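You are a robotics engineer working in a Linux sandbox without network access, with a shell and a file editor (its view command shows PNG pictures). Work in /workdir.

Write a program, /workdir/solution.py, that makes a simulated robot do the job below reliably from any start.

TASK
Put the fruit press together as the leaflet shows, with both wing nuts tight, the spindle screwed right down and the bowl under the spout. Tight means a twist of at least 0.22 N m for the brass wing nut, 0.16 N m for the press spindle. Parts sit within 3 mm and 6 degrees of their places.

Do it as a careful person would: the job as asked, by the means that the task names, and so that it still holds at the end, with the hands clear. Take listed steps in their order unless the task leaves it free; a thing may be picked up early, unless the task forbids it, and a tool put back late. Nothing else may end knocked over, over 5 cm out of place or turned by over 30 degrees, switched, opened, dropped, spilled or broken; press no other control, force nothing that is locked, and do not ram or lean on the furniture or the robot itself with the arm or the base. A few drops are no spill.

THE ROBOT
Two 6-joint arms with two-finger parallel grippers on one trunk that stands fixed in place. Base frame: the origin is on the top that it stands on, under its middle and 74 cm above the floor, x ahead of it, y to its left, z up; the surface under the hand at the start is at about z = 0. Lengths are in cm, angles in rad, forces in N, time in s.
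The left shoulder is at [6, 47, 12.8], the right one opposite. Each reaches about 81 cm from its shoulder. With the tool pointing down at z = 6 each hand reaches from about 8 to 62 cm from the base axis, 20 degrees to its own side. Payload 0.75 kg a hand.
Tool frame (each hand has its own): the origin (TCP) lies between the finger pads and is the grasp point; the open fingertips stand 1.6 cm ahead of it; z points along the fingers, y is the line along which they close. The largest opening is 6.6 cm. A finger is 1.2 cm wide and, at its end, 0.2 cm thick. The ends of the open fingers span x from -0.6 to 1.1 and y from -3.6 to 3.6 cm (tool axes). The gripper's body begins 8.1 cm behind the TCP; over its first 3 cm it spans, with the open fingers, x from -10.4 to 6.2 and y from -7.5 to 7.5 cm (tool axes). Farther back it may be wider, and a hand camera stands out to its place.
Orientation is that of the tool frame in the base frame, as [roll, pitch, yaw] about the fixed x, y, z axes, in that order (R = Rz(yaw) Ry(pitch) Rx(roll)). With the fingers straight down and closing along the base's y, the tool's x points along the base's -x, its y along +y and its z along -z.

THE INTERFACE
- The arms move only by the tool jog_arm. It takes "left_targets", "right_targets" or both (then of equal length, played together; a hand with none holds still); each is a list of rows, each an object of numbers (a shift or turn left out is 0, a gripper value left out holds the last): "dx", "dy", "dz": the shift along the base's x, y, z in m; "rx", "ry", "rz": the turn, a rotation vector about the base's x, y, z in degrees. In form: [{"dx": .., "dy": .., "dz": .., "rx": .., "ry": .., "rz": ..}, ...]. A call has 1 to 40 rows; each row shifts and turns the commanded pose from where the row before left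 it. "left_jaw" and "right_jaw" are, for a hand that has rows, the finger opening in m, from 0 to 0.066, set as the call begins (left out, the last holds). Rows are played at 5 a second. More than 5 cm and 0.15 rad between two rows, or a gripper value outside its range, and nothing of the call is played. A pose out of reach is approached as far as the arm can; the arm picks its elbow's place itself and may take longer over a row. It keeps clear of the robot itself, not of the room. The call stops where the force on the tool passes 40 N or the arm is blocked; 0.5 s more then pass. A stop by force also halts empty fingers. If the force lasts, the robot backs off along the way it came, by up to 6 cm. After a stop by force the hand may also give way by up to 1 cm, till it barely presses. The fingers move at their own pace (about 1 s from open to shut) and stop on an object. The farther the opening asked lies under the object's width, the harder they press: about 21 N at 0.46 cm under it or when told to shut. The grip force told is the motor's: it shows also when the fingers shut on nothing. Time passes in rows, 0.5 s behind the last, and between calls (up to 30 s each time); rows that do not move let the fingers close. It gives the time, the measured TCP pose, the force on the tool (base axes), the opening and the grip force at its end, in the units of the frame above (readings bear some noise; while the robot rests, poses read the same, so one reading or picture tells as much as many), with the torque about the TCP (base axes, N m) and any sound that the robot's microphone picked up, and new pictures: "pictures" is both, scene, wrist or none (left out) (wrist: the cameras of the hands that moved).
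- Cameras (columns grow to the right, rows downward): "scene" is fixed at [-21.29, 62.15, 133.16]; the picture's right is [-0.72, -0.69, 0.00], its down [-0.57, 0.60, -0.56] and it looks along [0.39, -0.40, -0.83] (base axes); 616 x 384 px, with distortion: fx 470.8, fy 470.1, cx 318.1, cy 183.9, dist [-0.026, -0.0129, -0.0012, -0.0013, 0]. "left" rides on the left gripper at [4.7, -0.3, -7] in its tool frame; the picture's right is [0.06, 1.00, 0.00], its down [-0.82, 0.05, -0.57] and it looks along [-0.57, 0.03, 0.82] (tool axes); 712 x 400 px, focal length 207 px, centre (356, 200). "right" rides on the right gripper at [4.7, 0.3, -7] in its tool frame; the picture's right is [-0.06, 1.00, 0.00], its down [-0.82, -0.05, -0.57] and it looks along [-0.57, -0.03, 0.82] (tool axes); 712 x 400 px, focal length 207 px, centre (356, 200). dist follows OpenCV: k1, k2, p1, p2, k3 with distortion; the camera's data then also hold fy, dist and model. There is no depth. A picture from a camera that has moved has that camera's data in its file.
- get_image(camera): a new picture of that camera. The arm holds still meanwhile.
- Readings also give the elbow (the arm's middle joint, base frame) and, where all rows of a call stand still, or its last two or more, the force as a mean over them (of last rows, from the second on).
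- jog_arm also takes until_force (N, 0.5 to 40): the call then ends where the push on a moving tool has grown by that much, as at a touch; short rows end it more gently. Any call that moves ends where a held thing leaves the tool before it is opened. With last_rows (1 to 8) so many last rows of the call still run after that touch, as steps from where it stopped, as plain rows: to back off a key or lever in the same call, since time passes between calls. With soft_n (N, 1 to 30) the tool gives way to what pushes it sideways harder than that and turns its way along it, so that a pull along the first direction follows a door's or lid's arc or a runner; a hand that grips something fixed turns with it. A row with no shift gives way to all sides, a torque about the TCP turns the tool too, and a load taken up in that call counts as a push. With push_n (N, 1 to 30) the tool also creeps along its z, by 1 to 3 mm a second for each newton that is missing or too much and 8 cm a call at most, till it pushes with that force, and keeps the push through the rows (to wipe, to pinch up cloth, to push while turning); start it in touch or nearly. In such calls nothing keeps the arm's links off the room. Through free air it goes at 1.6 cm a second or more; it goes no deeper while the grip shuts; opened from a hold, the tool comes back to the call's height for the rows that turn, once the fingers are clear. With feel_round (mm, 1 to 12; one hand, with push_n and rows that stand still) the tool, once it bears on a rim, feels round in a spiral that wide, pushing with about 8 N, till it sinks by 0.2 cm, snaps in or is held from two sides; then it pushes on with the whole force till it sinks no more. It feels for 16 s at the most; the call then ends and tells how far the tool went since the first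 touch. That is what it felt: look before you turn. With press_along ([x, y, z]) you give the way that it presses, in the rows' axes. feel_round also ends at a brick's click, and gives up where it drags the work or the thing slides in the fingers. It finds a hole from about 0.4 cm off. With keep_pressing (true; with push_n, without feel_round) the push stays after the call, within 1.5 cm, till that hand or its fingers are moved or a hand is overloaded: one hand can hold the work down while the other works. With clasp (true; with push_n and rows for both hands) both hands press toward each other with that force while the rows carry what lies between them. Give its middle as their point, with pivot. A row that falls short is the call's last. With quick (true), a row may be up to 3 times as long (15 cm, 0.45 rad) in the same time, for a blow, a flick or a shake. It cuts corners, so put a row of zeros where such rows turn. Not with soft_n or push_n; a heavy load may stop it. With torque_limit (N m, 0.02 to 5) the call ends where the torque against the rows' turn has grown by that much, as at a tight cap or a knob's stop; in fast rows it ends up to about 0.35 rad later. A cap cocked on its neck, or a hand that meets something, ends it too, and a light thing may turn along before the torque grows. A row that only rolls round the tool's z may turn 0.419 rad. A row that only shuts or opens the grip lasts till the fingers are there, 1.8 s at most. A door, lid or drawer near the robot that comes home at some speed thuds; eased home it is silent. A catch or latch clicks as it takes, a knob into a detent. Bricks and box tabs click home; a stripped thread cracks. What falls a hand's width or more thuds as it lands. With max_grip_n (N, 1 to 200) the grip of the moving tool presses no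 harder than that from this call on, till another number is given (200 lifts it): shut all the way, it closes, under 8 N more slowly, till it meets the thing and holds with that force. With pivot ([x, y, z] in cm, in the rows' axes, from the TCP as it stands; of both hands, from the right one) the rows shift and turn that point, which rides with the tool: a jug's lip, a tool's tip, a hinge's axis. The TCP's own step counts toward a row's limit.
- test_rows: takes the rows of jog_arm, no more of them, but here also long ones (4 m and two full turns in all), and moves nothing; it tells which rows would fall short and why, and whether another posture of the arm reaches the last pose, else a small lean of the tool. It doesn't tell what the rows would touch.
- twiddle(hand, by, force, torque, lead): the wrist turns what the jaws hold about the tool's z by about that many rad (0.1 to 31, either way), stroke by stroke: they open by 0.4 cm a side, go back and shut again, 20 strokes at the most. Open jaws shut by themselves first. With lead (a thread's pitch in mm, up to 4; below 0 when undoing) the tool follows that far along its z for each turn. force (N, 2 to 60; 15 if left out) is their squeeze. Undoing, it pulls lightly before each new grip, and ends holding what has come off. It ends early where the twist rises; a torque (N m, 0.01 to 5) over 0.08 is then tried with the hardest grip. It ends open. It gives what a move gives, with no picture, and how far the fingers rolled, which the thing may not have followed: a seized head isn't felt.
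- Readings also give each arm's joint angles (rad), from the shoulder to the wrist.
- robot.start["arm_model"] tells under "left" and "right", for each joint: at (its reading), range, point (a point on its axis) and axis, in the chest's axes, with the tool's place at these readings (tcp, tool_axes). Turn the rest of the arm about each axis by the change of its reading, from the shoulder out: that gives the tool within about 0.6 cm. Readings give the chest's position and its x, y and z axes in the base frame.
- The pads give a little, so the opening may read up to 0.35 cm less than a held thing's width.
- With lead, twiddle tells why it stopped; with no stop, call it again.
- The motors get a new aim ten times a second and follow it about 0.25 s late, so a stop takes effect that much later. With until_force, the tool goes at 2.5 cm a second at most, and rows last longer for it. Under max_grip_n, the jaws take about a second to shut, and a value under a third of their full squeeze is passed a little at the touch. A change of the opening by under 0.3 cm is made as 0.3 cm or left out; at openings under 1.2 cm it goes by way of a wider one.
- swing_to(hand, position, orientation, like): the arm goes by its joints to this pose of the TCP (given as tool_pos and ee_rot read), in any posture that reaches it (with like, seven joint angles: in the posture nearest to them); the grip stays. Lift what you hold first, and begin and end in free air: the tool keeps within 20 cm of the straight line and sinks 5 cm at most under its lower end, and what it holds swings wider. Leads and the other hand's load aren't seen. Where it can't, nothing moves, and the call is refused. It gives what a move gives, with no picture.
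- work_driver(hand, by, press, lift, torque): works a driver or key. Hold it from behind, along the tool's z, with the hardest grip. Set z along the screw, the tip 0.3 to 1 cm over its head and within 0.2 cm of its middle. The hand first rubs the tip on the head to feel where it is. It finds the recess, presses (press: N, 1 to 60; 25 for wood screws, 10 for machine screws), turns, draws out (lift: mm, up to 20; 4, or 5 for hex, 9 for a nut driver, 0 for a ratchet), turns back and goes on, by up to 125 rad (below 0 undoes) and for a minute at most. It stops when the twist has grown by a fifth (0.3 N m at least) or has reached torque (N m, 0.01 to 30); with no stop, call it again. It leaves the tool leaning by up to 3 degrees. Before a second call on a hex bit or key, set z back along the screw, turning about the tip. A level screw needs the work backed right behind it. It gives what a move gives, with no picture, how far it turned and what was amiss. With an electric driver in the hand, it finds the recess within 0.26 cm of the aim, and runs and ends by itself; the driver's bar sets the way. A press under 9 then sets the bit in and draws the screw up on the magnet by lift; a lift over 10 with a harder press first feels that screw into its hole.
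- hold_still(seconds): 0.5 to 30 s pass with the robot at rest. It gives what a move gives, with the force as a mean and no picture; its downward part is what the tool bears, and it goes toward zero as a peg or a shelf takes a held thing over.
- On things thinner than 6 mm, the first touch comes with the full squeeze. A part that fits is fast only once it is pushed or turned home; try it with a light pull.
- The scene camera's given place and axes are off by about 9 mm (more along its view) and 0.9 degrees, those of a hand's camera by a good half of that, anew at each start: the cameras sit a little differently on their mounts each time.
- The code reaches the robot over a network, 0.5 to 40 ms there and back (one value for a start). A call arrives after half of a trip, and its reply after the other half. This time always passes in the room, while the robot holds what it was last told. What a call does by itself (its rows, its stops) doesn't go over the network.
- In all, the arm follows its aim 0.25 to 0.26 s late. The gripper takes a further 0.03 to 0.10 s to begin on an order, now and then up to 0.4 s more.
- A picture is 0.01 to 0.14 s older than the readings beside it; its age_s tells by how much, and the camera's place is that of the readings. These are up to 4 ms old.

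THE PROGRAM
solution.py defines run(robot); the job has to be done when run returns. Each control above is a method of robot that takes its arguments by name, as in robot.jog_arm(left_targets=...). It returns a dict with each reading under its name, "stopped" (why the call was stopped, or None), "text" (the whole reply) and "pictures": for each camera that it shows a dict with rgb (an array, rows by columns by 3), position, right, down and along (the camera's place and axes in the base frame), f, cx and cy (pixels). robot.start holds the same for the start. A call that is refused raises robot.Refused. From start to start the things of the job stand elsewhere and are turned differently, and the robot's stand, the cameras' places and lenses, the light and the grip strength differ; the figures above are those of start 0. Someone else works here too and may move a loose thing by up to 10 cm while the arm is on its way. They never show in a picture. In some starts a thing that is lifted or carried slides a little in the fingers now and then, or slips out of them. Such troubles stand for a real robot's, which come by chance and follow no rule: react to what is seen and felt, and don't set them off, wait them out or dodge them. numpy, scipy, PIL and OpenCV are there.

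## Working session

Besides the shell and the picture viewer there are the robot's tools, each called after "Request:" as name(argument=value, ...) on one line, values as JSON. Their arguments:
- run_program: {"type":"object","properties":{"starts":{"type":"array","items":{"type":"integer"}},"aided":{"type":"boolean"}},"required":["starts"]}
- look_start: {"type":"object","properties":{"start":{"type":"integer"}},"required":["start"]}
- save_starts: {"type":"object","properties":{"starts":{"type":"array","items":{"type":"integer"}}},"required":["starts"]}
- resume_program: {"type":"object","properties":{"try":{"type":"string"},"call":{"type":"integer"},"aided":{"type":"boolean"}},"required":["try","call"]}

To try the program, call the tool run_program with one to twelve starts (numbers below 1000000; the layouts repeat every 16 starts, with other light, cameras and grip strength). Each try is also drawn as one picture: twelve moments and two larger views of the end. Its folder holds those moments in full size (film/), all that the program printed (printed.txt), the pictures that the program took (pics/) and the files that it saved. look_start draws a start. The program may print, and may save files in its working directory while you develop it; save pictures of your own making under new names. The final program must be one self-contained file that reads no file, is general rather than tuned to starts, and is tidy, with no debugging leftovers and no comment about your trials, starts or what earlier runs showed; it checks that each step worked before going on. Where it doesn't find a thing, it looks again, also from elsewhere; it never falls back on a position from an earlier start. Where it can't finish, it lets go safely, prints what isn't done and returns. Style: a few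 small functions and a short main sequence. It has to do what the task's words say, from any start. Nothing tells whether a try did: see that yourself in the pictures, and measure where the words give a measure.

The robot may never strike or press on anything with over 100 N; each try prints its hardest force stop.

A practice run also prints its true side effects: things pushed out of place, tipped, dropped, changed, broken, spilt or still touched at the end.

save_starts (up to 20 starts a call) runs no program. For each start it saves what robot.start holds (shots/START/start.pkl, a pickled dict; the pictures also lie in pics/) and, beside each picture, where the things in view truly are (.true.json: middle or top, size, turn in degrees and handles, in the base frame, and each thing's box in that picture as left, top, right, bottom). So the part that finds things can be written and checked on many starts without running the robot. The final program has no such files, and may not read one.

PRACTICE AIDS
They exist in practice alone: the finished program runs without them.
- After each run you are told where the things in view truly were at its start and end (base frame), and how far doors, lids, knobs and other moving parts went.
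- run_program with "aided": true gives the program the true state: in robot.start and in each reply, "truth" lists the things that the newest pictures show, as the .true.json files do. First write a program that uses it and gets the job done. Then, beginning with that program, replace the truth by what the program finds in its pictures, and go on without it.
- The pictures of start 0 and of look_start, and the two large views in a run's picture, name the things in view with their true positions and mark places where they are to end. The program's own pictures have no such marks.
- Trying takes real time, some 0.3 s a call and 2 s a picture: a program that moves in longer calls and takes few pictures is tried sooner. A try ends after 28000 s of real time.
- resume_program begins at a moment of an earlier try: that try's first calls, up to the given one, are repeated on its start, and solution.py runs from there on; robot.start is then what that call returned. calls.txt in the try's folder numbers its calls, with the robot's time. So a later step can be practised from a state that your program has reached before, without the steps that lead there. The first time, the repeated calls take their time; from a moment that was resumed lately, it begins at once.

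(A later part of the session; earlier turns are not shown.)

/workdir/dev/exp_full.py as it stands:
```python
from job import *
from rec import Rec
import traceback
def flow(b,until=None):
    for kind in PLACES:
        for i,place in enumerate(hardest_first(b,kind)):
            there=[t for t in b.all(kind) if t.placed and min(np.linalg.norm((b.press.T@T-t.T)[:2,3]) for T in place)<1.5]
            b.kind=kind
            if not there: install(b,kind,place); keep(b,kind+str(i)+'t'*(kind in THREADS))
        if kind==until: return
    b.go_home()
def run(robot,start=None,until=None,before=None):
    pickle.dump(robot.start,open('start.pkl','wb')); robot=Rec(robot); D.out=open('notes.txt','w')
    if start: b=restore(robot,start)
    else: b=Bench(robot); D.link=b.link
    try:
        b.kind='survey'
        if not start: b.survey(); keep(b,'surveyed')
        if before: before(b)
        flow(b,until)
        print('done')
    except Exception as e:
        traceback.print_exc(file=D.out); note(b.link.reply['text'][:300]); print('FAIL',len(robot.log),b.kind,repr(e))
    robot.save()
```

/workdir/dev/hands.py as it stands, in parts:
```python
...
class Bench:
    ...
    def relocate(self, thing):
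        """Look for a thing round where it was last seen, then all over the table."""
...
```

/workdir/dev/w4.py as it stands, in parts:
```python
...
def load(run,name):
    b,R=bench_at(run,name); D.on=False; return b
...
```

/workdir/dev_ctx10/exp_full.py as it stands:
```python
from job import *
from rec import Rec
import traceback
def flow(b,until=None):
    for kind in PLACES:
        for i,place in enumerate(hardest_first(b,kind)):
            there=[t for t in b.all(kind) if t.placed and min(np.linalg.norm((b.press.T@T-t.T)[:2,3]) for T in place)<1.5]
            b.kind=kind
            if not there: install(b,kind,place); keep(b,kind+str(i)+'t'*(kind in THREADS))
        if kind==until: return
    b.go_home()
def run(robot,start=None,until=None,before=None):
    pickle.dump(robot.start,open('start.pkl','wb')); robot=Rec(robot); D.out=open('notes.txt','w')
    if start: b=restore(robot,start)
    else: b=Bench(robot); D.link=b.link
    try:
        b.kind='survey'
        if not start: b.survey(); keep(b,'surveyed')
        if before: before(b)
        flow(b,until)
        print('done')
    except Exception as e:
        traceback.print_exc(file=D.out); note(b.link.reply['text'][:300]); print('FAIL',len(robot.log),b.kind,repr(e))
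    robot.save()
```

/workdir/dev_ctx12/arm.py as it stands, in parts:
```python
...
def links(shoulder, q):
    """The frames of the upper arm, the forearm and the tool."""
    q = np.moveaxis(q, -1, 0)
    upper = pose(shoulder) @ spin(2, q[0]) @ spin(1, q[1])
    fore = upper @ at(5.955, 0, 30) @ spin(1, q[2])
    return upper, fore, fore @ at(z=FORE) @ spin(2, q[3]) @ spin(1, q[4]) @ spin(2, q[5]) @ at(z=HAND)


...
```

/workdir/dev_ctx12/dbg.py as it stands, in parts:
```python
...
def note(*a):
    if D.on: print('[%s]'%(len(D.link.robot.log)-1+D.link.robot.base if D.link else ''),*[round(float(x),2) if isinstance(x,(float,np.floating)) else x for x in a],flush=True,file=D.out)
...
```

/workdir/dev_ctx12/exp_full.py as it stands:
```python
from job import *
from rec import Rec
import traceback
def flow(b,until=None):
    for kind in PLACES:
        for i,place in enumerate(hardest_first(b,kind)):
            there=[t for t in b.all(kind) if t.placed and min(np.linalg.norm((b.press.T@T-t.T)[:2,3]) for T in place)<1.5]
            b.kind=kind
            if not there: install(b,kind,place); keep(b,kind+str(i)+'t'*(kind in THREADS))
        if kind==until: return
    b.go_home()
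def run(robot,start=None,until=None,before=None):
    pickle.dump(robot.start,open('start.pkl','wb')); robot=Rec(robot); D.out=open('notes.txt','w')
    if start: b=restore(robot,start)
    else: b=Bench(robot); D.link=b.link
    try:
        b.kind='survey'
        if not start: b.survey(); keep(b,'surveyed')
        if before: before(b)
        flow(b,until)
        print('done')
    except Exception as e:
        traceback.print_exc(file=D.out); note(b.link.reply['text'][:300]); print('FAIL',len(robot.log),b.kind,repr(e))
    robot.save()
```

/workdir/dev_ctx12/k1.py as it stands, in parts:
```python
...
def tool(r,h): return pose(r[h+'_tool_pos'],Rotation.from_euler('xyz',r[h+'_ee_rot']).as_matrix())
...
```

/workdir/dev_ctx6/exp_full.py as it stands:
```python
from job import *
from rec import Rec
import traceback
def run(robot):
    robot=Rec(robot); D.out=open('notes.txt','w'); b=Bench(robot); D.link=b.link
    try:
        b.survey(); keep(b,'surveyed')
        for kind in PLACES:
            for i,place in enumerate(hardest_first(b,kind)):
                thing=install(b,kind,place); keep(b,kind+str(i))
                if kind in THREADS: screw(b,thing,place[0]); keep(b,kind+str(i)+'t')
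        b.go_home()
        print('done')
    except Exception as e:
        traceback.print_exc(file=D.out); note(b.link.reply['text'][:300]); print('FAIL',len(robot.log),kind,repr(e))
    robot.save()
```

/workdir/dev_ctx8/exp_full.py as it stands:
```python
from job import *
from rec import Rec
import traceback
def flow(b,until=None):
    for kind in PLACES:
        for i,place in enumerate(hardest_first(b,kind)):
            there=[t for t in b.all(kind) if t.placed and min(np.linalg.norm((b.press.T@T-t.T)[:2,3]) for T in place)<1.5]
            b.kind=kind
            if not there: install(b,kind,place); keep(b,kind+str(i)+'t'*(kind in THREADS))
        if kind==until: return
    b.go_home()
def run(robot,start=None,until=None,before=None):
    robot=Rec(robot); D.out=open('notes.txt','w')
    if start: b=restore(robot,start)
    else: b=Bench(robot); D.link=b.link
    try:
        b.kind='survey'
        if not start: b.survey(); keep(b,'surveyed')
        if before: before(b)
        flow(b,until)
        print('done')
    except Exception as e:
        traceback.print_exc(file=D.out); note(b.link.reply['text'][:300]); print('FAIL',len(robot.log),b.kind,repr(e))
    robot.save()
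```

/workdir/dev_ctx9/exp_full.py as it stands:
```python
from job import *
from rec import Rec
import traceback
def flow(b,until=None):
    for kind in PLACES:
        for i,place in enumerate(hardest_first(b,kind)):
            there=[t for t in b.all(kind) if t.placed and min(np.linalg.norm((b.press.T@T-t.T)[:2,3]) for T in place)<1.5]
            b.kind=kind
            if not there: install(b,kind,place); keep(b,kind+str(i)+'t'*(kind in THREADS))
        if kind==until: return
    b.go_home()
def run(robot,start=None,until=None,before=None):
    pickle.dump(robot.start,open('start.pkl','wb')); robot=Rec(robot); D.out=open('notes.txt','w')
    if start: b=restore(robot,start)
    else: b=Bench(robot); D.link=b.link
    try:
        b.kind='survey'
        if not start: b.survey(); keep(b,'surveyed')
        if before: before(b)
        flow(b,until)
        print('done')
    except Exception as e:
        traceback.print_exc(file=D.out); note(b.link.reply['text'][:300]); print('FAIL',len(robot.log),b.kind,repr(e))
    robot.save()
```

```bash
cd /workdir; cat dev/sight.py; cat dev/w4.py
```

```text
import itertools
from arm import *
from scipy.optimize import least_squares, linprog
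from scipy.spatial import Delaunay
from dbg import *  # dev

# ---------------------------------------------------------------- finding things


class Chart:
    """What views show of level planes over a window of the table, as seen from above."""

    def __init__(self, views, xs, ys, cell=0.3, known=(), level=0.0):
        self.views, self.cell, self.layers = views, cell, {}
        self.masked = [view.without(known, level + 0.3) for view in views]
        self.xy = np.moveaxis(np.mgrid[xs[0]:xs[1]:cell, ys[0]:ys[1]:cell], 0, -1)

    def layer(self, z):
        """The mean and the highest chances of each stuff at height z, and how well it was seen."""
        if z not in self.layers:
            pts = np.dstack([self.xy, np.full(self.xy.shape[:2], z)]).reshape(-1, 3)
            (total, top), seen = np.zeros((2, len(pts), 9), np.float32), np.zeros(len(pts))
            for view in self.masked:
                uv, far = view.pixels(pts), np.linalg.norm(pts - view.T[:3, 3], axis=1)
                k = np.nonzero(view.shows(uv) & (far < 2.6 * (view.T[2, 3] - z)))[0]
                chance, weight = view.chance(uv[k]), (view.T[2, 3] - z) ** 2 * (6 / far[k]) ** 4
                total[k] += chance * weight[:, None]
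                top[k], seen[k] = np.maximum(top[k], chance), seen[k] + weight
            mean = (total + 0.003) / (seen[:, None] + 0.01)
            self.layers[z] = [a.reshape(*self.xy.shape[:2], -1).astype(np.float32) for a in (mean, top, seen)]
        return self.layers[z]

    def stencil(self, shape, rest):
        """The heights and stuffs of a thing's upper faces, and a margin round it."""
        n = int((np.linalg.norm(put(rest, shape.corners)[:, :2], axis=1).max() + 2) / self.cell)
        xy = np.mgrid[-n:n + 1, -n:n + 1].reshape(2, -1).T * self.cell
        eye, rays = np.array([0, 0, 800.0]), unit(np.c_[xy, np.full(len(xy), -800)])
        far, stuff = shape.cast(put(inv(rest), eye), rays @ rest[:3, :3])
        z, stuff = np.rint(800 + far * rays[:, 2] - 0.3).reshape(2 * n + 1, -1) + 0.3, stuff.reshape(2 * n + 1, -1)
        gap = cv2.distanceTransform((stuff == ANY).astype(np.uint8), cv2.DIST_L2, 3) * self.cell
        patches = [(h, s, (z == h) & (stuff == s)) for h, s in set(zip(z[stuff > 0], stuff[stuff > 0]))]
        return patches, (gap > 0.4) & (gap < 1.6)

    def search(self, shape, rest, yaws, count=3, around=(GREEN,), ground=0.0):
        """The likeliest poses of a thing that lies as in rest, with their scores."""
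        patches, margin = self.stencil(shape, rest)
        shares = np.sqrt([p[2].sum() for p in patches])
        free = self.layer(ground)[1][..., around].max(-1)
        best, heading = np.zeros(free.shape), np.zeros(free.shape)
        for yaw in yaws:
            M = cv2.getRotationMatrix2D((len(margin) // 2,) * 2, yaw, 1)

            def cover(image, patch):
                patch = cv2.warpAffine(patch.astype(np.float32), M, margin.shape)
                return cv2.filter2D(image, -1, patch / patch.sum(), borderType=cv2.BORDER_CONSTANT)

            own = sum(share * np.sqrt(abs(cover(self.layer(z)[0][..., stuff], patch)))
                      for share, (z, stuff, patch) in zip(shares / shares.sum(), patches))
            score = own ** 2 * (0.15 + 0.85 * cover(free, margin) ** 2)
            heading, best = np.where(score > best, yaw, heading), np.maximum(score, best)
        found = []
        for _ in range(count):
            i = np.unravel_index(best.argmax(), best.shape)
            found.append((best[i], at(*self.xy[i], 0, heading[i]) @ rest))
            best[np.linalg.norm(self.xy - self.xy[i], axis=2) < 3] = 0
        return found


def on_table(T, x):
    """T shifted over the table and turned about its upright."""
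    return pose(T[:3, 3] + [x[0], x[1], 0], spin(2, x[2])[:3, :3] @ T[:3, :3])


def finger_terms(views, cals):
    terms = []
    for view in views:
        if not hasattr(view, 'bare'):
            view.bare, view.fingers = copy.copy(view), fingers(view.width)
            view.bare.blind = np.zeros_like(view.blind)
        terms.append((view.bare, view.arm.mount @ nudge(cals[view.arm][6:12]), view.fingers, np.eye(4), ()))
    return terms


def fit_mount(arm, views):
    """Find how the camera sits on the gripper from the outlines of the fingers, starting from many guesses."""
    def attempt(shift, views, reaches):
        x, tally = adjust(lambda x: finger_terms(views, {arm: np.r_[np.zeros(6), x]}), shift, CAL_SIGMA[6:12], reaches)
        return x, tally[:, 1].sum() / tally[:, 0].sum() - 0.001 * ((x / CAL_SIGMA[6:12]) ** 2).sum()

    guesses = [np.r_[s, 0, 0, 0] * CAL_SIGMA[6:12] for s in itertools.product((-3, -1.5, 0, 1.5, 3), repeat=3)]
    x, _ = max((attempt(guess, views[:2], (12, 8, 5, 3)) for guess in guesses), key=lambda found: found[1])
    arm.cal[6:12] = attempt(x, views, (6, 4, 3))[0]
    for view in views:
        arm.mask(view)


def find_press(arms, views):
    """The rough pose of the press, and the arms' joint offsets that make all views agree on it."""
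    marks = np.array([[0, 0, 7], [MAT, 0, BOARD], [-5, POST, BOARD], [-5, -POST, BOARD]])
    sights = []
    for view in views:
        chart = Chart([view], (5, 80), (-50, 50), 0.6)
        score, T = chart.search(SHAPES['press'], np.eye(4), range(-60, 61, 5), 1, (GREEN, RED))[0]
        uv = view.pixels(put(T, marks))
        if view.shows(uv[:2]).all() and view.chance(uv[:2], [RED, WOOD]).min() > 0.3:
            sights.append((view, uv, T, score))
    if any(sum(s[0].arm is arm for s in sights) < 1 for arm in arms):
        return None
    start = np.median([[*T[:2, 3], np.radians(yaw_of(T))] for _, _, T, _ in sights], 0)

    def misses(x):
        out = [(x[3:] / np.tile(CAL_SIGMA[:6], 2))]
        for view, uv, _, score in sights:
            k = 3 + 6 * arms.index(view.arm)
            view.T = view.arm.camera(view.q, np.r_[x[k:k + 6], view.arm.cal[6:]])
            out.append((view.pixels(put(on_table(np.eye(4), x), marks)) - uv).ravel() / 6)
        return np.concatenate(out)

    x = least_squares(misses, np.r_[start, np.zeros(12)], loss='soft_l1', x_scale='jac').x
    for k, arm in enumerate(arms):
        arm.cal[:6] = x[3 + 6 * k:9 + 6 * k]
    return on_table(np.eye(4), x)


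def calibrate(arms, views, things, reaches):
    """Fit the arms' errors and the places of things to all views at once."""
    n = len(CAL_SIGMA)
    pairs = [(view, k) for view in views for k, thing in enumerate(things)
             if np.linalg.norm(thing.T[:3, 3] - view.T[:3, 3]) < 55]
    hands = [view for arm in arms for view in [v for v in views if v.arm is arm][:4]]

    def terms(x):
        cals = {arm: x[k * n:(k + 1) * n] for k, arm in enumerate(arms)}
        bodies = [(thing.shape, on_table(thing.T, d)) for thing, d in zip(things, x[2 * n:].reshape(-1, 3))]
        cameras = {view: view.arm.camera(view.q, cals[view.arm]) for view in views}
        return [(view, cameras[view], *bodies[k], [TABLE, *bodies[:k], *bodies[k + 1:]])
                for view, k in pairs] + finger_terms(hands, cals)

    x = np.concatenate([arm.cal for arm in arms] + [np.zeros(3 * len(things))])
    x, tally = adjust(terms, x, np.r_[CAL_SIGMA, CAL_SIGMA, np.tile([3, 3, 0.2], len(things))], reaches)
    for k, arm in enumerate(arms):
        arm.cal = x[k * n:(k + 1) * n]
    for view in views:
        view.arm.mask(view)
    for thing, d in zip(things, x[2 * n:].reshape(-1, 3)):
        thing.T = on_table(thing.T, d)
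    return tally[:len(pairs), 1].sum() / tally[:len(pairs), 0].sum()


def fit(views, shape, T, sigma, others=(), pivot=None, reaches=(8, 5, 3, 3)):
    """A pose refined within sigma (along and about the axes of pivot), and the share of its edges that were seen."""
    pivot = pose(put(T, shape.corners.mean(0))) if pivot is None else pivot
    cameras, rest = [view.T for view in views], inv(pivot) @ T

    def terms(x):
        moved = pivot @ nudge(x) @ rest
        return [(view, camera, shape, moved, [TABLE, *others]) for view, camera in zip(views, cameras)]

    x, tally = adjust(terms, np.zeros(6), sigma, reaches)
    return pivot @ nudge(x) @ rest, tally[:, 1].sum() / (tally[:, 0].sum() + 3)


def best_fit(views, shape, guesses, sigma, others, reaches=(8, 5, 3, 3)):
    return max((fit(views, shape, T, sigma, others, reaches=reaches) for T in guesses), key=lambda found: found[1])


def evidence(views, shape, T, others):
    """How much more (-1 to 1) the colours suit a thing at T than what would show there without it."""
    total, count = 0.0, 0.0
    for view in views:
        corners = np.clip(view.pixels(put(T, shape.corners)), 0, view.size)
        uv = np.stack(np.meshgrid(*np.linspace(corners.min(0), corners.max(0), 30).T), -1).reshape(-1, 2)
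        uv = uv[view.shows(uv)]
        (near, own), (far, behind) = (view.cast(bodies, view.rays(uv)) for bodies in ([(shape, T)], [TABLE, *others]))
        k = (near < far) & (own != behind)
        total += (view.chance(uv[k], own[k]) - view.chance(uv[k], behind[k])).sum()
        count += k.sum() + 0.1 * (near < far).sum()
    return total / (count + 20)


def believed(views, kind, T, support, others):
    """Whether edges and colours bear out a thing at T.

    Clear edges will do for metal, which mirrors what is near, and for a thing in front of its own colour."""
    if kind in METAL and support > 0.45:
        return True
    return support > 0.32 and evidence(views, SHAPES[kind], T, others) > (0.22 if support < 0.58 else -0.05)


def nearest(views, p, count=4):
    seeing = [view for view in views if view.shows(view.pixels(p), 8)]
    return sorted(seeing, key=lambda view: np.linalg.norm(view.T[:3, 3] - p))[:count]


UPRIGHT, LYING = np.eye(4), at(-4, 0, 1.1) @ turn('y', 90) @ turn('z', 90)
RESTS = dict(  # how each thing may rest, the turn after which it looks the same, and the step of the search
    staves=[(UPRIGHT, 180, 5)], stave=[(UPRIGHT, 180, 10)],
    stand=[(UPRIGHT, 90, 10)], grid=[(UPRIGHT, 180, 10)], plate=[(UPRIGHT, 1, 1)],
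    block=[(UPRIGHT, 90, 10)], hoop=[(UPRIGHT, 45, 5)], beam=[(UPRIGHT, 180, 3)], nut=[(UPRIGHT, 180, 15)],
    bowl=[(UPRIGHT, 1, 1)], spindle=[(LYING, 360, 10), (UPRIGHT, 180, 10)])
LEVELS = dict(press=(BOARD, BROWN), rack=(2.2, WOOD))
ON_TABLE, ROLLED = (1, 1, 0.001, 0.0001, 0.0001, 0.2), (1, 1, 0.001, 0.03, 0.03, 0.2)
IN_SLOT, PROPPED = (0.2, 0.2, 0.15, 0.04, 0.04, 0.02), (0.6, 0.6, 0.6, 0.12, 0.12, 0.1)


def propped(thing, props):
    """The pose in which a thing, raised and leaned, would lie on the low props under it; None on even ground."""
    pts = put(thing.T, part_points(thing.shape))
    ground = np.zeros(len(pts))
    for corners in (put(prop.T, s['corners']) for prop in props for s in prop.shape.solids):
        if corners[:, 2].max() < 3.9:
            over = Delaunay(corners[:, :2]).find_simplex(pts[:, :2]) >= 0
            ground[over] = np.maximum(ground[over], corners[:, 2].max())
    if np.ptp(ground) < 0.3:
        return None
    plane = np.c_[np.ones(len(pts)), (pts - thing.middle)[:, :2]]
    z, a, b = linprog([1, 0, 0], -plane, pts[:, 2] - ground, bounds=[(None, None), (-0.4, 0.4), (-0.4, 0.4)]).x
    return pose(thing.middle) @ nudge(np.r_[0, 0, z, b, -a, 0]) @ pose(-thing.middle) @ thing.T


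def find(kind, chart, known, falls=(), props=(), base=None):
    """The best sighting of a thing that isn't among the known ones, or None.

    It is sought on the table or on a base. It may also lie as in one of falls, or partly on one of props."""
    best, merit = None, 0.07
    others = [thing.body for thing in known]
    level, stuff = LEVELS[base.kind] if base else (0.0, WOOD if kind == 'spindle' else GREEN)
    for rest, period, step in RESTS[kind] + [(rest, 360, min(10, RESTS[kind][0][2])) for rest in falls]:
        yaws = range(0, period, step)
        for score, T in chart.search(SHAPES[kind], at(z=level) @ rest, yaws, 6, (GREEN, stuff), level):
            guess = Thing(kind, T)
            under = [k for k in known if k.kind != 'stand' and k.covers(guess.middle)]
            if under != [base] * bool(base) or score < merit:
                continue
            views = nearest(chart.views, guess.middle)
            for T, play in ((T, ROLLED if kind == 'spindle' else ON_TABLE), (propped(guess, props), PROPPED)):
                T, support = (T, 0) if T is None else fit(views, guess.shape, T, play, others)
                if props and support > .3: note('  cand', kind, T[2, :3], score, support, evidence(views, guess.shape, T, others), Thing(kind, T).middle)  # dev
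                if score * support ** 2 > merit and believed(views, kind, T, support, others):
                    best, merit = Thing(kind, T), score * support ** 2
    return best


class Surplus:
    """Where views show more of a shape's colours than the known bodies account for."""

    def __init__(self, views, shape, known):
        self.views, self.maps = views, []
        for view in views:
            uv = 2 * np.moveaxis(np.indices(view.size // 2), 0, -1)
            far, behind = (a.reshape(uv.shape[:2]) for a in view.cast([TABLE, *known], view.rays(uv.reshape(-1, 2))))
            gain = view.chance(uv)[..., np.unique(shape.stuff)].max(-1) - view.chance(uv, behind)
            self.maps.append((far * view.shows(uv), cv2.dilate(gain, np.ones((3, 3), np.uint8))))

    def of(self, pts):
        """The mean surplus (-1 to 1) over each set of points; hidden ones count for little."""
        total, count = 0.0, 0.0
        for view, (far, gain) in zip(self.views, self.maps):
            u, v = np.moveaxis(np.clip(np.rint(view.pixels(pts) / 2), 0, view.size // 2 - 1).astype(int), -1, 0)
            seen = np.linalg.norm(pts - view.T[:3, 3], axis=-1) < far[u, v] + 0.3
            total, count = total + (gain[u, v] * seen).sum(-1), count + (0.2 + 0.8 * seen).sum(-1)
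        return total / count


def hunt(shape, views, known, around):
    """Guesses at the pose of a thing that lies at any slant near a point, bred from random ones."""
    rng, surplus, middle = np.random.default_rng(0), Surplus(views, shape, known), shape.corners.mean(0)
    pts = rng.permutation(part_points(shape))[:32] - middle
    spots = rng.uniform((-22, -22, 0), (22, 22, 20), (300000, 3)) + (*around[:2], 0)
    spots = spots[surplus.of(spots[:, None]).argsort()[-600:]]
    turns = Rotation.random(40000, rng)
    places = rng.choice(spots, len(turns)) - turns.apply(rng.choice(pts, len(turns)))
    best = surplus.of(pts @ turns.inv().as_matrix() + places[:, None]).argsort()[-120:]
    turns, places = turns[best], places[best]
    for step in np.geomspace(1, 0.2, 12):
        jolts = rng.normal(0, step, (len(places), 30, 6)) * (np.arange(30) > 0)[:, None]
        turns = Rotation.from_rotvec(jolts[..., 3:].reshape(-1, 3) / abs(pts).max()) * turns[np.arange(3600) // 30]
        places = (places[:, None] + jolts[..., :3] / 2).reshape(-1, 3)
        merits = surplus.of(pts @ turns.inv().as_matrix() + places[:, None])
        best = merits.reshape(-1, 30).argmax(1) + np.arange(0, 3600, 30)
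        turns, places, merits = turns[best], places[best], merits[best]
    note('hunt', np.sort(merits)[::-12])  # dev
    return [pose(places[k], turns[k].as_matrix()) @ pose(-middle) for k in merits.argsort()[-30:]]


def table_extent(views):
    """The spans of the green table top in x and y."""
    chart = Chart(views, (-10, 95), (-95, 95), 0.6)
    green = cv2.erode((chart.layer(0.0)[1][..., GREEN] > 0.95).astype(np.uint8), np.ones((7, 7), np.uint8))
    xy = chart.xy[(green.sum(1) > 20)[:, None] & (green.sum(0) > 12)]
    return np.c_[xy.min(0) - 1.8, xy.max(0) + 1.8]


def find_leaflet(chart):
    """The pose of the leaflet's foot."""
    T = chart.search(SHAPES['sheet'], UPRIGHT, range(-30, 31, 2), 1)[0][1]
    views = nearest(chart.views, T[:3, 3], 5)
    fits = [fit(views, SHAPES['page'], T @ at(0, y), (1.5, 3, 0.001, 0.0001, 0.03, 0.06), pivot=T @ at(0, y),
                reaches=(20, 12, 6, 3)) for y in range(-12, 13, 4)]
    T = max(fits, key=lambda found: found[1])[0]
    return at(*T[:2, 3], 0, yaw_of(T))
"""views of a built run's pictures, with the bench of a dev run of the same start"""
from replay import *
import types
def load(run,name):
    b,R=bench_at(run,name); D.on=False; return b
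def view_of(b,run,n,width=6.6):
    f=glob.glob(f'/workdir/runs/{run}/pics/{n:03d}_*.png')[0]; name=f.split('_')[-1][:-4]
    arm=[a for a in b.arms if a.name==name][0]; p=picture(f)
    T=View(p).T@inv(arm.mount)
    b.link.reply=dict(b.link.reply); r=b.link.reply
    r[name+'_tool_pos']=T[:3,3]; r[name+'_ee_rot']=Rotation.from_matrix(T[:3,:3]).as_euler('xyz'); r[name+'_gripper_width']=width; r['pictures']={name:p}
    return arm.view()
def sheet(views,bodies,others,out,p=None,half=110,s=2.5):
    ims=[]
    for v in views:
        im=vw.big(vw.up(np.clip(v.rgb,0,255),.7),s)
        for i,(sh,T) in enumerate(bodies):
            L=outline(v,sh,T,bodies[:i]+bodies[i+1:]+list(others),gap=3)
            for u,w in (v.size-.5-L['uv'])*s-.5: cv2.circle(im,(int(u*4),int(w*4)),4,((255,255,0),(0,255,255),(255,0,255))[i%3],-1,cv2.LINE_AA,2)
        c=((v.size-.5-v.pixels(p))*s).astype(int); h=int(half*s)
        ims.append(cv2.getRectSubPix(im,(2*h,2*h),tuple(map(float,c))))
    while len(ims)%2: ims.append(ims[0]*0)
    cv2.imwrite('/workdir/v/'+out+'.png',np.vstack([np.hstack(ims[i:i+2]) for i in range(0,len(ims),2)]))
```

```bash
cd /workdir; cat dev/dbg.py | head -120; echo -----; cat dev/replay.py; echo ----; sed -n 285,330p runs/048_start113/calls.txt | cut -c1-170; ls runs/048_start113/pics | tail -50 | tr '\n' ' '; ls runs/049_start113 runs/049_start104
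```

```text
"""development helpers: notes and overlay pictures"""
from eye import *
import os,pickle,vw
np.set_printoptions(precision=2,suppress=True,linewidth=200)
class D: n=0; link=None; on=True; out=None; extra=0
def note(*a):
    if D.on: print('[%s]'%(len(D.link.robot.log)-1+D.link.robot.base if D.link else ''),*[round(float(x),2) if isinstance(x,(float,np.floating)) else x for x in a],flush=True,file=D.out)
def change(A,B):
    return np.r_[(B[:3,3]-A[:3,3])*10,np.degrees(step_of(B@inv(A))[3:])].round(1)
def show(v,bodies,others=(),s=1.5,tag=''):
    if not D.on: return
    im=vw.big(vw.up(np.clip(v.rgb,0,255),.7),s)
    for i,(sh,T) in enumerate(bodies):
        L=outline(v,sh,T,bodies[:i]+bodies[i+1:]+list(others),gap=4)
        for u,w in (v.size-.5-L['uv'])*s-.5: cv2.circle(im,(int(u*4),int(w*4)),3,((255,255,0),(0,255,255),(255,0,255))[i%3],-1,cv2.LINE_AA,2)
    os.makedirs('o',exist_ok=True)
    cv2.imwrite('o/%04d%s.jpg'%(len(D.link.robot.log)-1+D.link.robot.base,tag),im,[1,92])
def keep(bench,name):
    r=bench.link.robot; bench.link.robot=None; rep=bench.link.reply; bench.link.reply=None
    pickle.dump((len(r.log)-1+r.base,bench),open(name+'.pkl','wb')); bench.link.robot=r; bench.link.reply=rep
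    note('KEPT',name)
def restore(robot,path):
    n,bench=pickle.load(open(path,'rb')); robot.base=n; bench.link.robot=robot; bench.link.reply=robot.start; D.link=bench.link
    from parts import SHAPES
    for t in bench.things: t.shape=SHAPES[t.kind]; t.origin=getattr(t,'origin',t.T)
    for a in bench.arms: a.sightings=getattr(a,'sightings',[])
    return bench
def nearest_truth(thing,p=None):
    L=[t for t in D.link.reply.get('truth') or [] if thing.kind in t['name']]
    return min(L,key=lambda t:np.linalg.norm(np.array(t['centre'])-(thing.middle if p is None else p)),default=None)
def truth(thing,press=None):
    t=nearest_truth(thing)
    if not t: return ''
    c=np.array(t['centre'])
    if press is not None:
        p=press.T[:2,3]; c[:2]-=[31+5*round((p[0]-31)/5),5*round(p[1]/5)]
    return 'T %s y%d t%d f%.1f'%(c.round(1),t['yaw'],t['tilt'],t['foot_top_z'][0])
def hang(arm):
    t=nearest_truth(arm.held,arm.tool[:3,3])
    return 'hang %.1f t%d'%(t['centre'][2]-arm.tool[2,3],t['tilt']) if t and np.linalg.norm(t['centre']-arm.tool[:3,3])<9.5 else ''
-----
"""offline stand-in for the robot: gives back a run's logged replies and pictures"""
import pickle,glob,json,cv2,numpy as np,os
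from job import *
def picture(f):
    p=json.load(open(f[:-3]+'json')); p['rgb']=np.ascontiguousarray(cv2.imread(f)[:,:,::-1]); return p
class Replay:
    class Refused(Exception): pass
    def __init__(s,run,at=0):
        s.dir=d='/workdir/runs/'+run; s.base,s.all=pickle.load(open(d+'/log.pkl','rb'))
        F=sorted(glob.glob(d+'/pics/*_left.png')+glob.glob(d+'/pics/*_right.png'),key=lambda f:int(os.path.basename(f).split('_')[0]))
        first=[f for f in F if os.path.basename(f).startswith('000')]; F=[f for f in F if f not in first]
        idx=[i for i,(c,kw,r) in enumerate(s.all) if kw.get('pictures')]
        assert len(idx)==len(F),(len(idx),len(F)); s.files=dict(zip(idx,F))
        s.log=[None]*(1+at-s.base if at else 1)
        if at: s.start=s.reply(at-s.base-1)
        else:
            n=int(run.split('start')[1]); s.start=pickle.load(open(d+'/start.pkl' if os.path.exists(d+'/start.pkl') else f'/workdir/shots/{n}/start.pkl','rb'))
    def reply(s,i):
        r=dict(s.all[i][2]); r['pictures']={}
        if i in s.files: r['pictures'][s.files[i].split('_')[-1][:-4]]=picture(s.files[i])
        return r
    def jog_arm(s,**kw):
        i=len(s.log)-1; s.log.append(None)
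        old=s.all[i][1]; assert set(old)==set(kw),('diverged',i+1+s.base,old.keys(),kw.keys())
        return s.reply(i)
def bench_at(run,name):
    """the bench of a checkpoint, and the replay that goes on from it"""
    path=f'/workdir/runs/{run}/{name}.pkl'; n=pickle.load(open(path,'rb'))[0]
    R=Replay(run,n); base=R.base; b=restore(R,path); R.base=base; return b,R
def view_at(b,R,call):
    """the view that a call returned"""
    b.link.reply=R.reply(call-R.base-1); name=list(b.link.reply['pictures'])[0]
    return [a for a in b.arms if a.name==name][0].view()
def calls_with_pictures(R,a,z): return [i+1+R.base for i in R.files if a<=i+1+R.base<=z]
----
285 545.4 s jog_arm
286 546.1 s jog_arm
287 550.7 s jog_arm
288 551.5 s jog_arm
289 554.0 s jog_arm
290 554.7 s jog_arm
291 555.9 s jog_arm
292 557.0 s jog_arm
293 558.2 s jog_arm
294 559.3 s jog_arm
295 561.2 s jog_arm
296 562.3 s jog_arm
297 563.5 s jog_arm
298 564.4 s jog_arm
299 565.3 s jog_arm
300 567.6 s jog_arm
301 568.3 s jog_arm
302 571.0 s jog_arm
303 572.2 s jog_arm
304 573.9 s jog_arm
305 575.9 s jog_arm
306 576.6 s jog_arm
307 579.0 s jog_arm
308 579.8 s jog_arm
309 585.1 s jog_arm
310 586.0 s jog_arm
311 586.9 s jog_arm
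312 588.2 s jog_arm
313 590.6 s jog_arm
314 593.1 s jog_arm
315 595.9 s jog_arm
316 598.4 s jog_arm
317 601.2 s jog_arm
318 603.5 s jog_arm
319 607.1 s jog_arm
320 608.4 s jog_arm
321 610.8 s jog_arm
322 613.3 s jog_arm
323 616.1 s jog_arm
324 618.6 s jog_arm
325 621.4 s jog_arm
326 623.8 s jog_arm
327 627.3 s jog_arm
328 637.5 s jog_arm
329 638.4 s jog_arm
330 641.5 s jog_arm
407_left.json 407_left.png 408_left.json 408_left.png 410_right.json 410_right.png 411_right.json 411_right.png 412_right.json 412_right.png 413_right.json 413_right.png 414_right.json 414_right.png 415_right.json 415_right.png 416_right.json 416_right.png 421_left.json 421_left.png 422_left.json 422_left.png 423_left.json 423_left.png 424_left.json 424_left.png 425_left.json 425_left.png 426_left.json 426_left.png 427_left.json 427_left.png 428_left.json 428_left.png 430_right.json 430_right.png 431_right.json 431_right.png 432_right.json 432_right.png 433_right.json 433_right.png 434_right.json 434_right.png 436_right.json 436_right.png 437_right.json 437_right.png 438_right.json 438_right.png runs/049_start104:
beam0.pkl
block0.pkl
bowl0.pkl
calls.txt
film
film.png
grid0.pkl
hoop0.pkl
log.pkl
notes.txt
nut0t.pkl
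nut1t.pkl
nut_in0.pkl
nut_in1.pkl
o
pics
plate0.pkl
printed.txt
solution.py
spindle0t.pkl
spindle_in0.pkl
start.pkl
stave0.pkl
stave1.pkl
stave2.pkl
stave3.pkl
stave4.pkl
stave5.pkl
stave6.pkl
stave7.pkl
surveyed.pkl

runs/049_start113:
beam0.pkl
block0.pkl
bowl0.pkl
calls.txt
film
film.png
grid0.pkl
hoop0.pkl
log.pkl
notes.txt
nut0t.pkl
nut1t.pkl
nut_in0.pkl
nut_in1.pkl
o
pics
plate0.pkl
printed.txt
solution.py
spindle0t.pkl
spindle_in0.pkl
start.pkl
stave0.pkl
stave1.pkl
stave2.pkl
stave3.pkl
stave4.pkl
stave5.pkl
stave6.pkl
stave7.pkl
surveyed.pkl
```

```bash
cd /workdir; sed -n 450,482p runs/048_start104/calls.txt | cut -c1-100 | tr '\n' ';'; echo; ls runs/048_start104/pics | grep png | awk -F_ '$1>=440 && $1<=490' | tr '\n' ' '; echo; grep -n "KEPT stave6" runs/049_start104/notes.txt; cat dev/mont.py; cat dev/rec.py
```

```text
450 857.2 s jog_arm;451 859.1 s jog_arm;452 861.1 s jog_arm;453 862.8 s jog_arm;454 864.7 s jog_arm;455 865.4 s jog_arm;456 874.0 s jog_arm;457 877.2 s jog_arm;458 877.9 s jog_arm;459 880.5 s jog_arm;460 881.2 s jog_arm;461 882.4 s jog_arm;462 884.3 s jog_arm;463 885.4 s jog_arm;464 886.4 s jog_arm;465 887.3 s jog_arm;466 889.4 s jog_arm;467 890.5 s jog_arm;468 891.6 s jog_arm;469 893.9 s jog_arm;470 894.6 s jog_arm;471 897.0 s jog_arm;472 897.7 s jog_arm;473 902.7 s jog_arm;474 903.6 s jog_arm;475 904.6 s jog_arm;476 905.9 s jog_arm;477 908.2 s jog_arm;478 910.8 s jog_arm;479 913.6 s jog_arm;480 916.1 s jog_arm;481 918.9 s jog_arm;482 921.2 s jog_arm;
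446_left.png 448_left.png 450_left.png 460_left.png 462_left.png 468_left.png 471_right.png 473_right.png 482_right.png 485_right.png 487_right.png 
321:[520] KEPT stave6
"""mont.py RUN OUT n1 n2 ... : a sheet of a run's pictures (cols by env C)"""
import sys,glob,os,cv2,numpy as np
run,out,*ns=sys.argv[1:]
ims=[]
for n in ns:
    for f in sorted(glob.glob(f'/workdir/runs/{run}/pics/{int(n):03d}_*.png')):
        im=cv2.imread(f); im=cv2.resize(im,(712,400)); cv2.putText(im,os.path.basename(f),(5,20),0,0.7,(0,255,255),2); ims.append(im)
C=int(os.environ.get('C',2))
while len(ims)%C: ims.append(np.zeros_like(ims[0]))
cv2.imwrite('/workdir/v/'+out+'.png',np.vstack([np.hstack(ims[i:i+C]) for i in range(0,len(ims),C)]))
import pickle
from dbg import note
class Rec:
    """wraps the robot and keeps every reply"""
    def __init__(s,robot): s.r=robot; s.start=robot.start; s.Refused=robot.Refused; s.log=[('start',{},robot.start)]; s.base=0
    def __getattr__(s,n):
        def f(**kw):
            r=getattr(s.r,n)(**kw); s.log.append((n,kw,{k:v for k,v in r.items() if k!='pictures'}))
            if r.get('stopped') or 'ound' in r['text'] or 'heard' in r['text']: note('!!',repr(r['text'][:r['text'].find('t: ')][:300]),r.get('stopped'),[l for l in r['text'].split('\n') if 'ound' in l or 'hear' in l])
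            return r
        return f
    def save(s,name='log.pkl'): pickle.dump((s.base,s.log[1:]),open(name,'wb'))
```

```bash
cd /workdir; python dev/mont.py 048_start104 m 460 462 468 471 473 482; python - <<'E'
import json,glob
for n in (460,462,468,471,473,482):
    f=glob.glob(f'/workdir/runs/048_start104/pics/{n}_*.json')[0]; d=json.load(open(f)); print(n,{k:d[k] for k in d if k in('position','t','age_s')})
E
head -5 runs/048_start104/calls.txt
```

```text
460 {'position': [32.51, 15.96, 17.37], 'age_s': 0.108}
462 {'position': [16.12, 5.19, 17.05], 'age_s': 0.126}
468 {'position': [16.42, 5.17, 17.32], 'age_s': 0.1}
471 {'position': [15.18, -6.12, 21.19], 'age_s': 0.109}
473 {'position': [16.05, -5.64, 16.58], 'age_s': 0.106}
482 {'position': [15.86, -5.14, 16.34], 'age_s': 0.124}
1 1.1 s jog_arm
2 3.9 s jog_arm
3 5.8 s jog_arm
4 8.2 s jog_arm
5 10.7 s jog_arm
```

View /workdir/v/m.png

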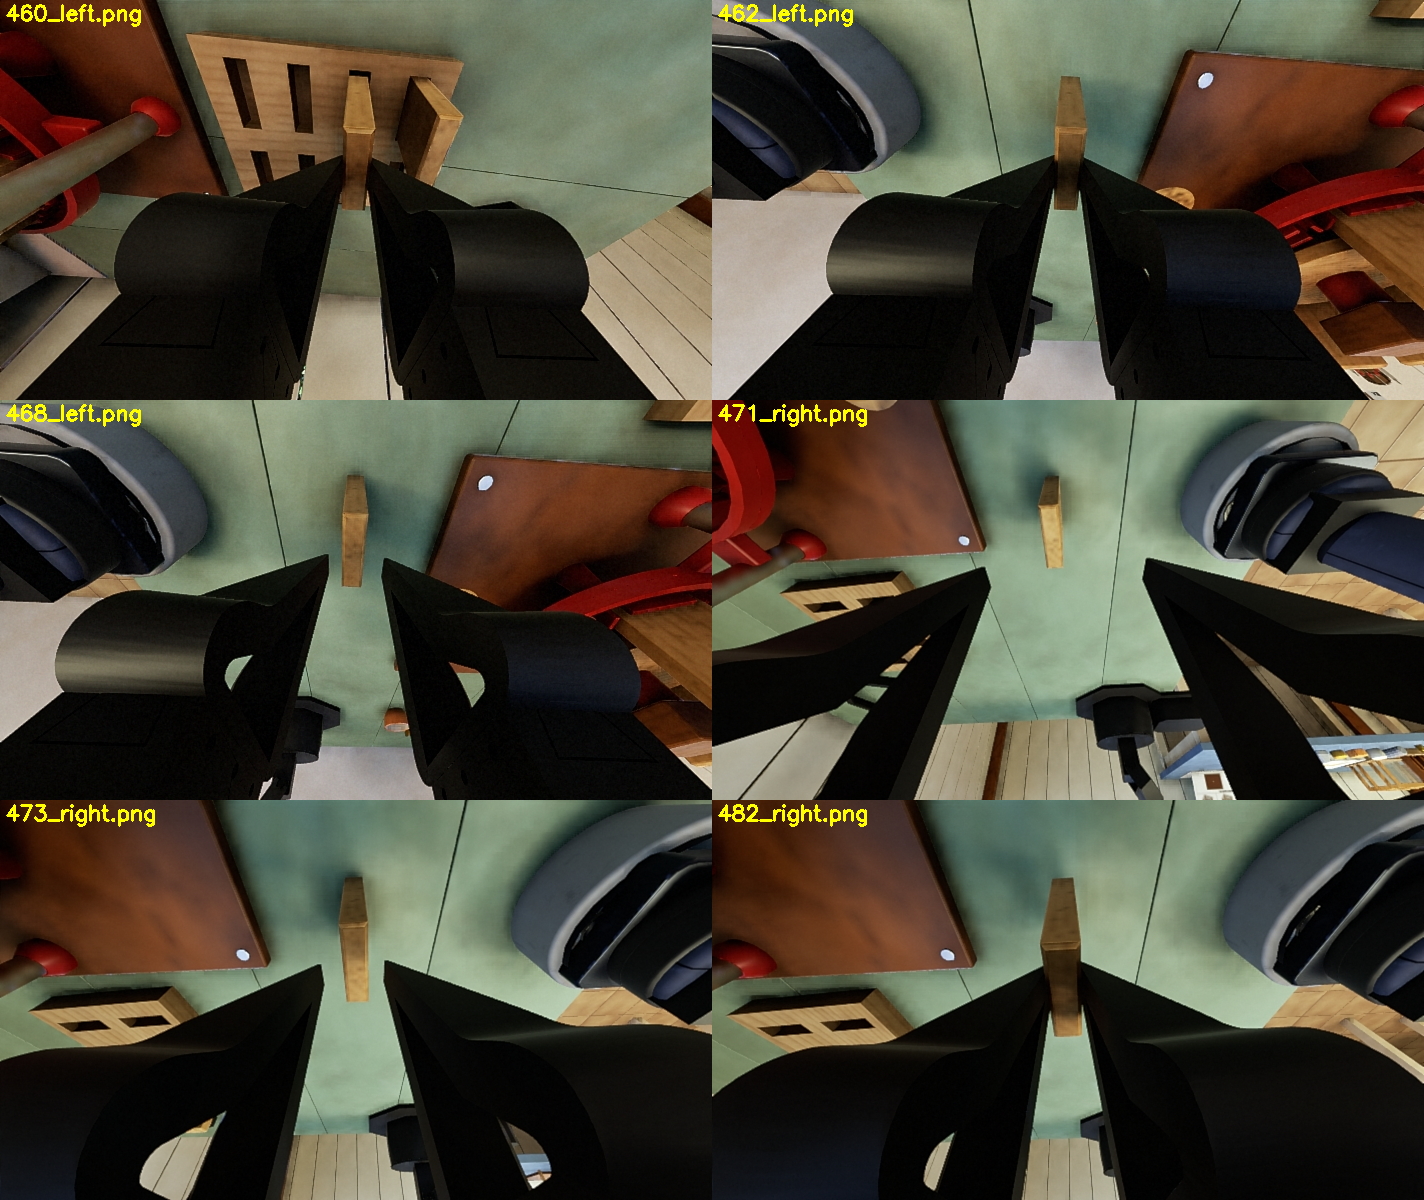

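```bash
cd /workdir; cat > dev/exp.py <<'E'
from exp_full import *
import exp_full
def fresh(b):
    for a in b.arms: a.held=None; a.slack=np.zeros(6); a.aim=links(a.shoulder,a.q+DROOP)[2]
def before(b):
    fresh(b); th=[t for t in b.all('stave') if not t.placed][0]; th.origin=th.T
    note([(a.name,a.tool[:3,3],a.width) for a in b.arms],th.middle)
    th.T=at(z=3)@th.T; b.relocate(th)
def run(robot): exp_full.run(robot,'/workdir/runs/049_start104/stave6.pkl','stave',before)
E
cp dev/stub.txt solution.py; cat solution.py
```

```text
import sys; sys.path.insert(0,'/workdir/dev')
from exp import run
```

Request:
resume_program(try="048_start104", call=468, aided=true)

```text
start 104: the program ran to its end; ended at 991 s after 56 calls; force stops 0; side effects: none; picture: runs/051_start104/film.png
truly, at the start (base frame, cm): press stave middle [37.8, 20.8, 4.6], turned -87.0 degrees; press stave middle [38.0, 16.9, 4.6], turned -87.0 degrees; press stave middle [38.2, 12.9, 4.6], turned -87.0 degrees; press stave middle [38.4, 8.9, 4.6], turned -87.0 degrees; press stave middle [44.4, 21.2, 4.6], turned -87.0 degrees; press stave middle [44.6, 17.2, 4.6], turned -87.0 degrees; press stave middle [44.8, 13.2, 4.6], turned -87.0 degrees; press stave middle [45.0, 9.2, 4.6], turned -87.0 degrees; press hoop middle [55.1, 36.4, 0.9], turned -22.0 degrees; drain grid middle [19.3, 26.4, 0.8], turned -139.0 degrees; pressing plate middle [16.7, -27.7, 1.9], turned 45.0 degrees; packing block middle [32.2, -69.8, 1.2], turned 92.0 degrees; cross beam middle [50.7, -39.5, 1.1], turned -85.0 degrees; cider bowl middle [28.6, -44.0, 1.7], turned 179.0 degrees; brass wing nut middle [34.7, -53.7, 1.1], turned -133.0 degrees; brass wing nut middle [51.9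, -67.4, 1.1], turned 87.0 degrees
truly, at the end (base frame, cm): press stave middle [38.3, -16.3, 10.4], turned 67.0 degrees; press stave middle [34.7, -7.3, 10.4], turned 158.0 degrees; press stave middle [47.3, -12.6, 10.4], turned 158.0 degrees; press stave middle [47.3, -7.4, 10.4], turned 22.0 degrees; press stave middle [34.7, -12.7, 10.4], turned -158.0 degrees; press stave middle [38.4, -3.7, 10.4], turned 113.0 degrees; press stave middle [43.6, -16.3, 10.4], turned 112.0 degrees; press stave middle [43.6, -3.8, 10.4], turned -113.0 degrees; press hoop middle [55.1, 36.4, 0.9], turned -22.0 degrees; drain grid middle [41.0, -10.0, 7.2], turned -90.0 degrees; pressing plate middle [41.0, -10.0, 9.9], turned 49.0 degrees; packing block middle [41.0, -10.0, 13.0], turned 90.0 degrees; cross beam middle [50.7, -39.5, 1.1], turned -85.0 degrees; cider bowl middle [28.6, -44.0, 1.7], turned 179.0 degrees; brass wing nut middle [34.7, -53.7, 1.1], turned -133.0 degrees; brass wing nut middle [51.9, -67.4, 1.1], turned 87.0 degrees
done
```

```bash
cd /workdir; cut -c1-220 runs/051_start104/notes.txt | head -60
```

```text
[520] [('left', array([37.46, 21.34, 12.39]), 0.0), ('right', array([ 23.69, -48.95,  30.6 ]), 2.58)] [37.37 20.9   4.6 ]
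[520] travel left [3.1] 7
[522] travel left [3.1] 8
[524] REFIT stave 5 0.68 0.0 [ -1.9   1.4 -23.8  -1.2  13.4  -0.4] T [38.5 21.1  5. ] y-87 t15 f0.6
[524] RELOCATE stave [38.11 21.13  5.11] t13 T [38.5 21.1  5. ] y-87 t15 f0.6
[524] PLAN stave 8.02 left 1.2 tilt 5 [16.5  0.   0. ] up1.0 False
[524] travel left [3.1] 11
[526] spot stave 0.68 [-0.2  0.6 -1.5 -0.1  1.5 -0.2]
[528] spot stave 0.67 [-1.8  0.7 -1.6  0.3  3.8  0.4]
[534] at grasp [-0.6  1.3 -3.1  0.7  0.3 -0.1] [-2.1  1.8 -0.8]
[536] width 1.07
[538] held [0.67 0.63 0.57 0.5 ] [ 0.1  0.1  0.5  0.3 -0.9  0.1] hang -3.4 t14
[538] travel left [1.4, 2.7, 2.1] 19
[540] held [0.68 0.65 0.65 0.58] [ 0. -0.  0.  0. -0. -0.] hang -3.5 t2
[542] hover [ 0.6 -1.1 -1.  -0.4  0.   0. ] T [-24.1   9.9   4.5] y-180 t2 f0.4
[543] lower -0.1 [ 1.3  1.  -0.6  0.1 -0.1  0.1] [ 0.7 -0.1  6.2] T [-24.   10.1   4.1] y-180 t2 f0.0
[546] spot stave 0.72 [ 1.2  0.8 -0.2  0.2  0.   0.5]
[546] PLAN stave 4.01 right 1.2 tilt 8 [-2.61 -6.29  6.4 ] up1.0 True
[546] travel left [0.4, 3.1] 25
[547] travel right [3.1] 18
[549] spot stave 0.68 [-0.  -0.4 -0.9 -0.2 -0.3  0.1]
[551] spot stave 0.71 [ 0.2  0.3 -1.5 -0.4 -0.5 -0.2]
[557] at grasp [-0.3 -0.   0.1 -0.2 -0.2  0. ] [ 0.3 -0.3  1.1]
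[559] width 1.07
[561] held [0.72 0.69 0.69 0.63] [-0.3 -0.   0.1  0.2 -0.1  0. ] hang -3.8 t0
[561] travel right [1.9, 0.4] 44
[564] held [0.59 0.57 0.57 0.51] [ 0.1 -0.  -0.  -0.   0.   0. ] hang -3.9 t0
[564] press 0.56 [ 0.4 -0.5  1.4  0.2 -0.2 -0.2]
[565] hover [ 0.4 -0.7  0.2 -0.1  0.1 -0.1] T [-2.5 -6.4 13.5] y67 t0 f9.5
[566] held [0.64 0.61 0.61 0.5 ] [ 0.1  0.  -0.1 -0.1 -0.   0. ] hang -3.9 t0
[566] press 0.56 [ 0.2 -0.5  1.6  0.1 -0.2 -0.2]
[571] hover [ 1.8  0.7 -2.4 -0.2 -0.4  0.4] T [-2.5 -6.2 12. ] y68 t1 f7.9
[572] lower 0.8 [-0.6 -0.2  5.8  0.1  0.2 -0.2] [1.  0.4 0.3] T [-2.7 -6.3 11.1] y67 t0 f7.0
[573] lower -0.15 [-0.3 -0.1 -0.7  0.1  0.2 -0.6] [0.5 0.4 6.3] T [-2.7 -6.3 10.4] y67 t0 f6.4
[576] press 0.58 [-0.1 -0.3  1.4 -0.  -0.2 -0. ]
[576] measure stave 0.71 [-2.68 -6.3   6.37] -113.25 0.49 T [-2.7 -6.3 10.4] y67 t0 f6.4
[576] KEPT stave7
```

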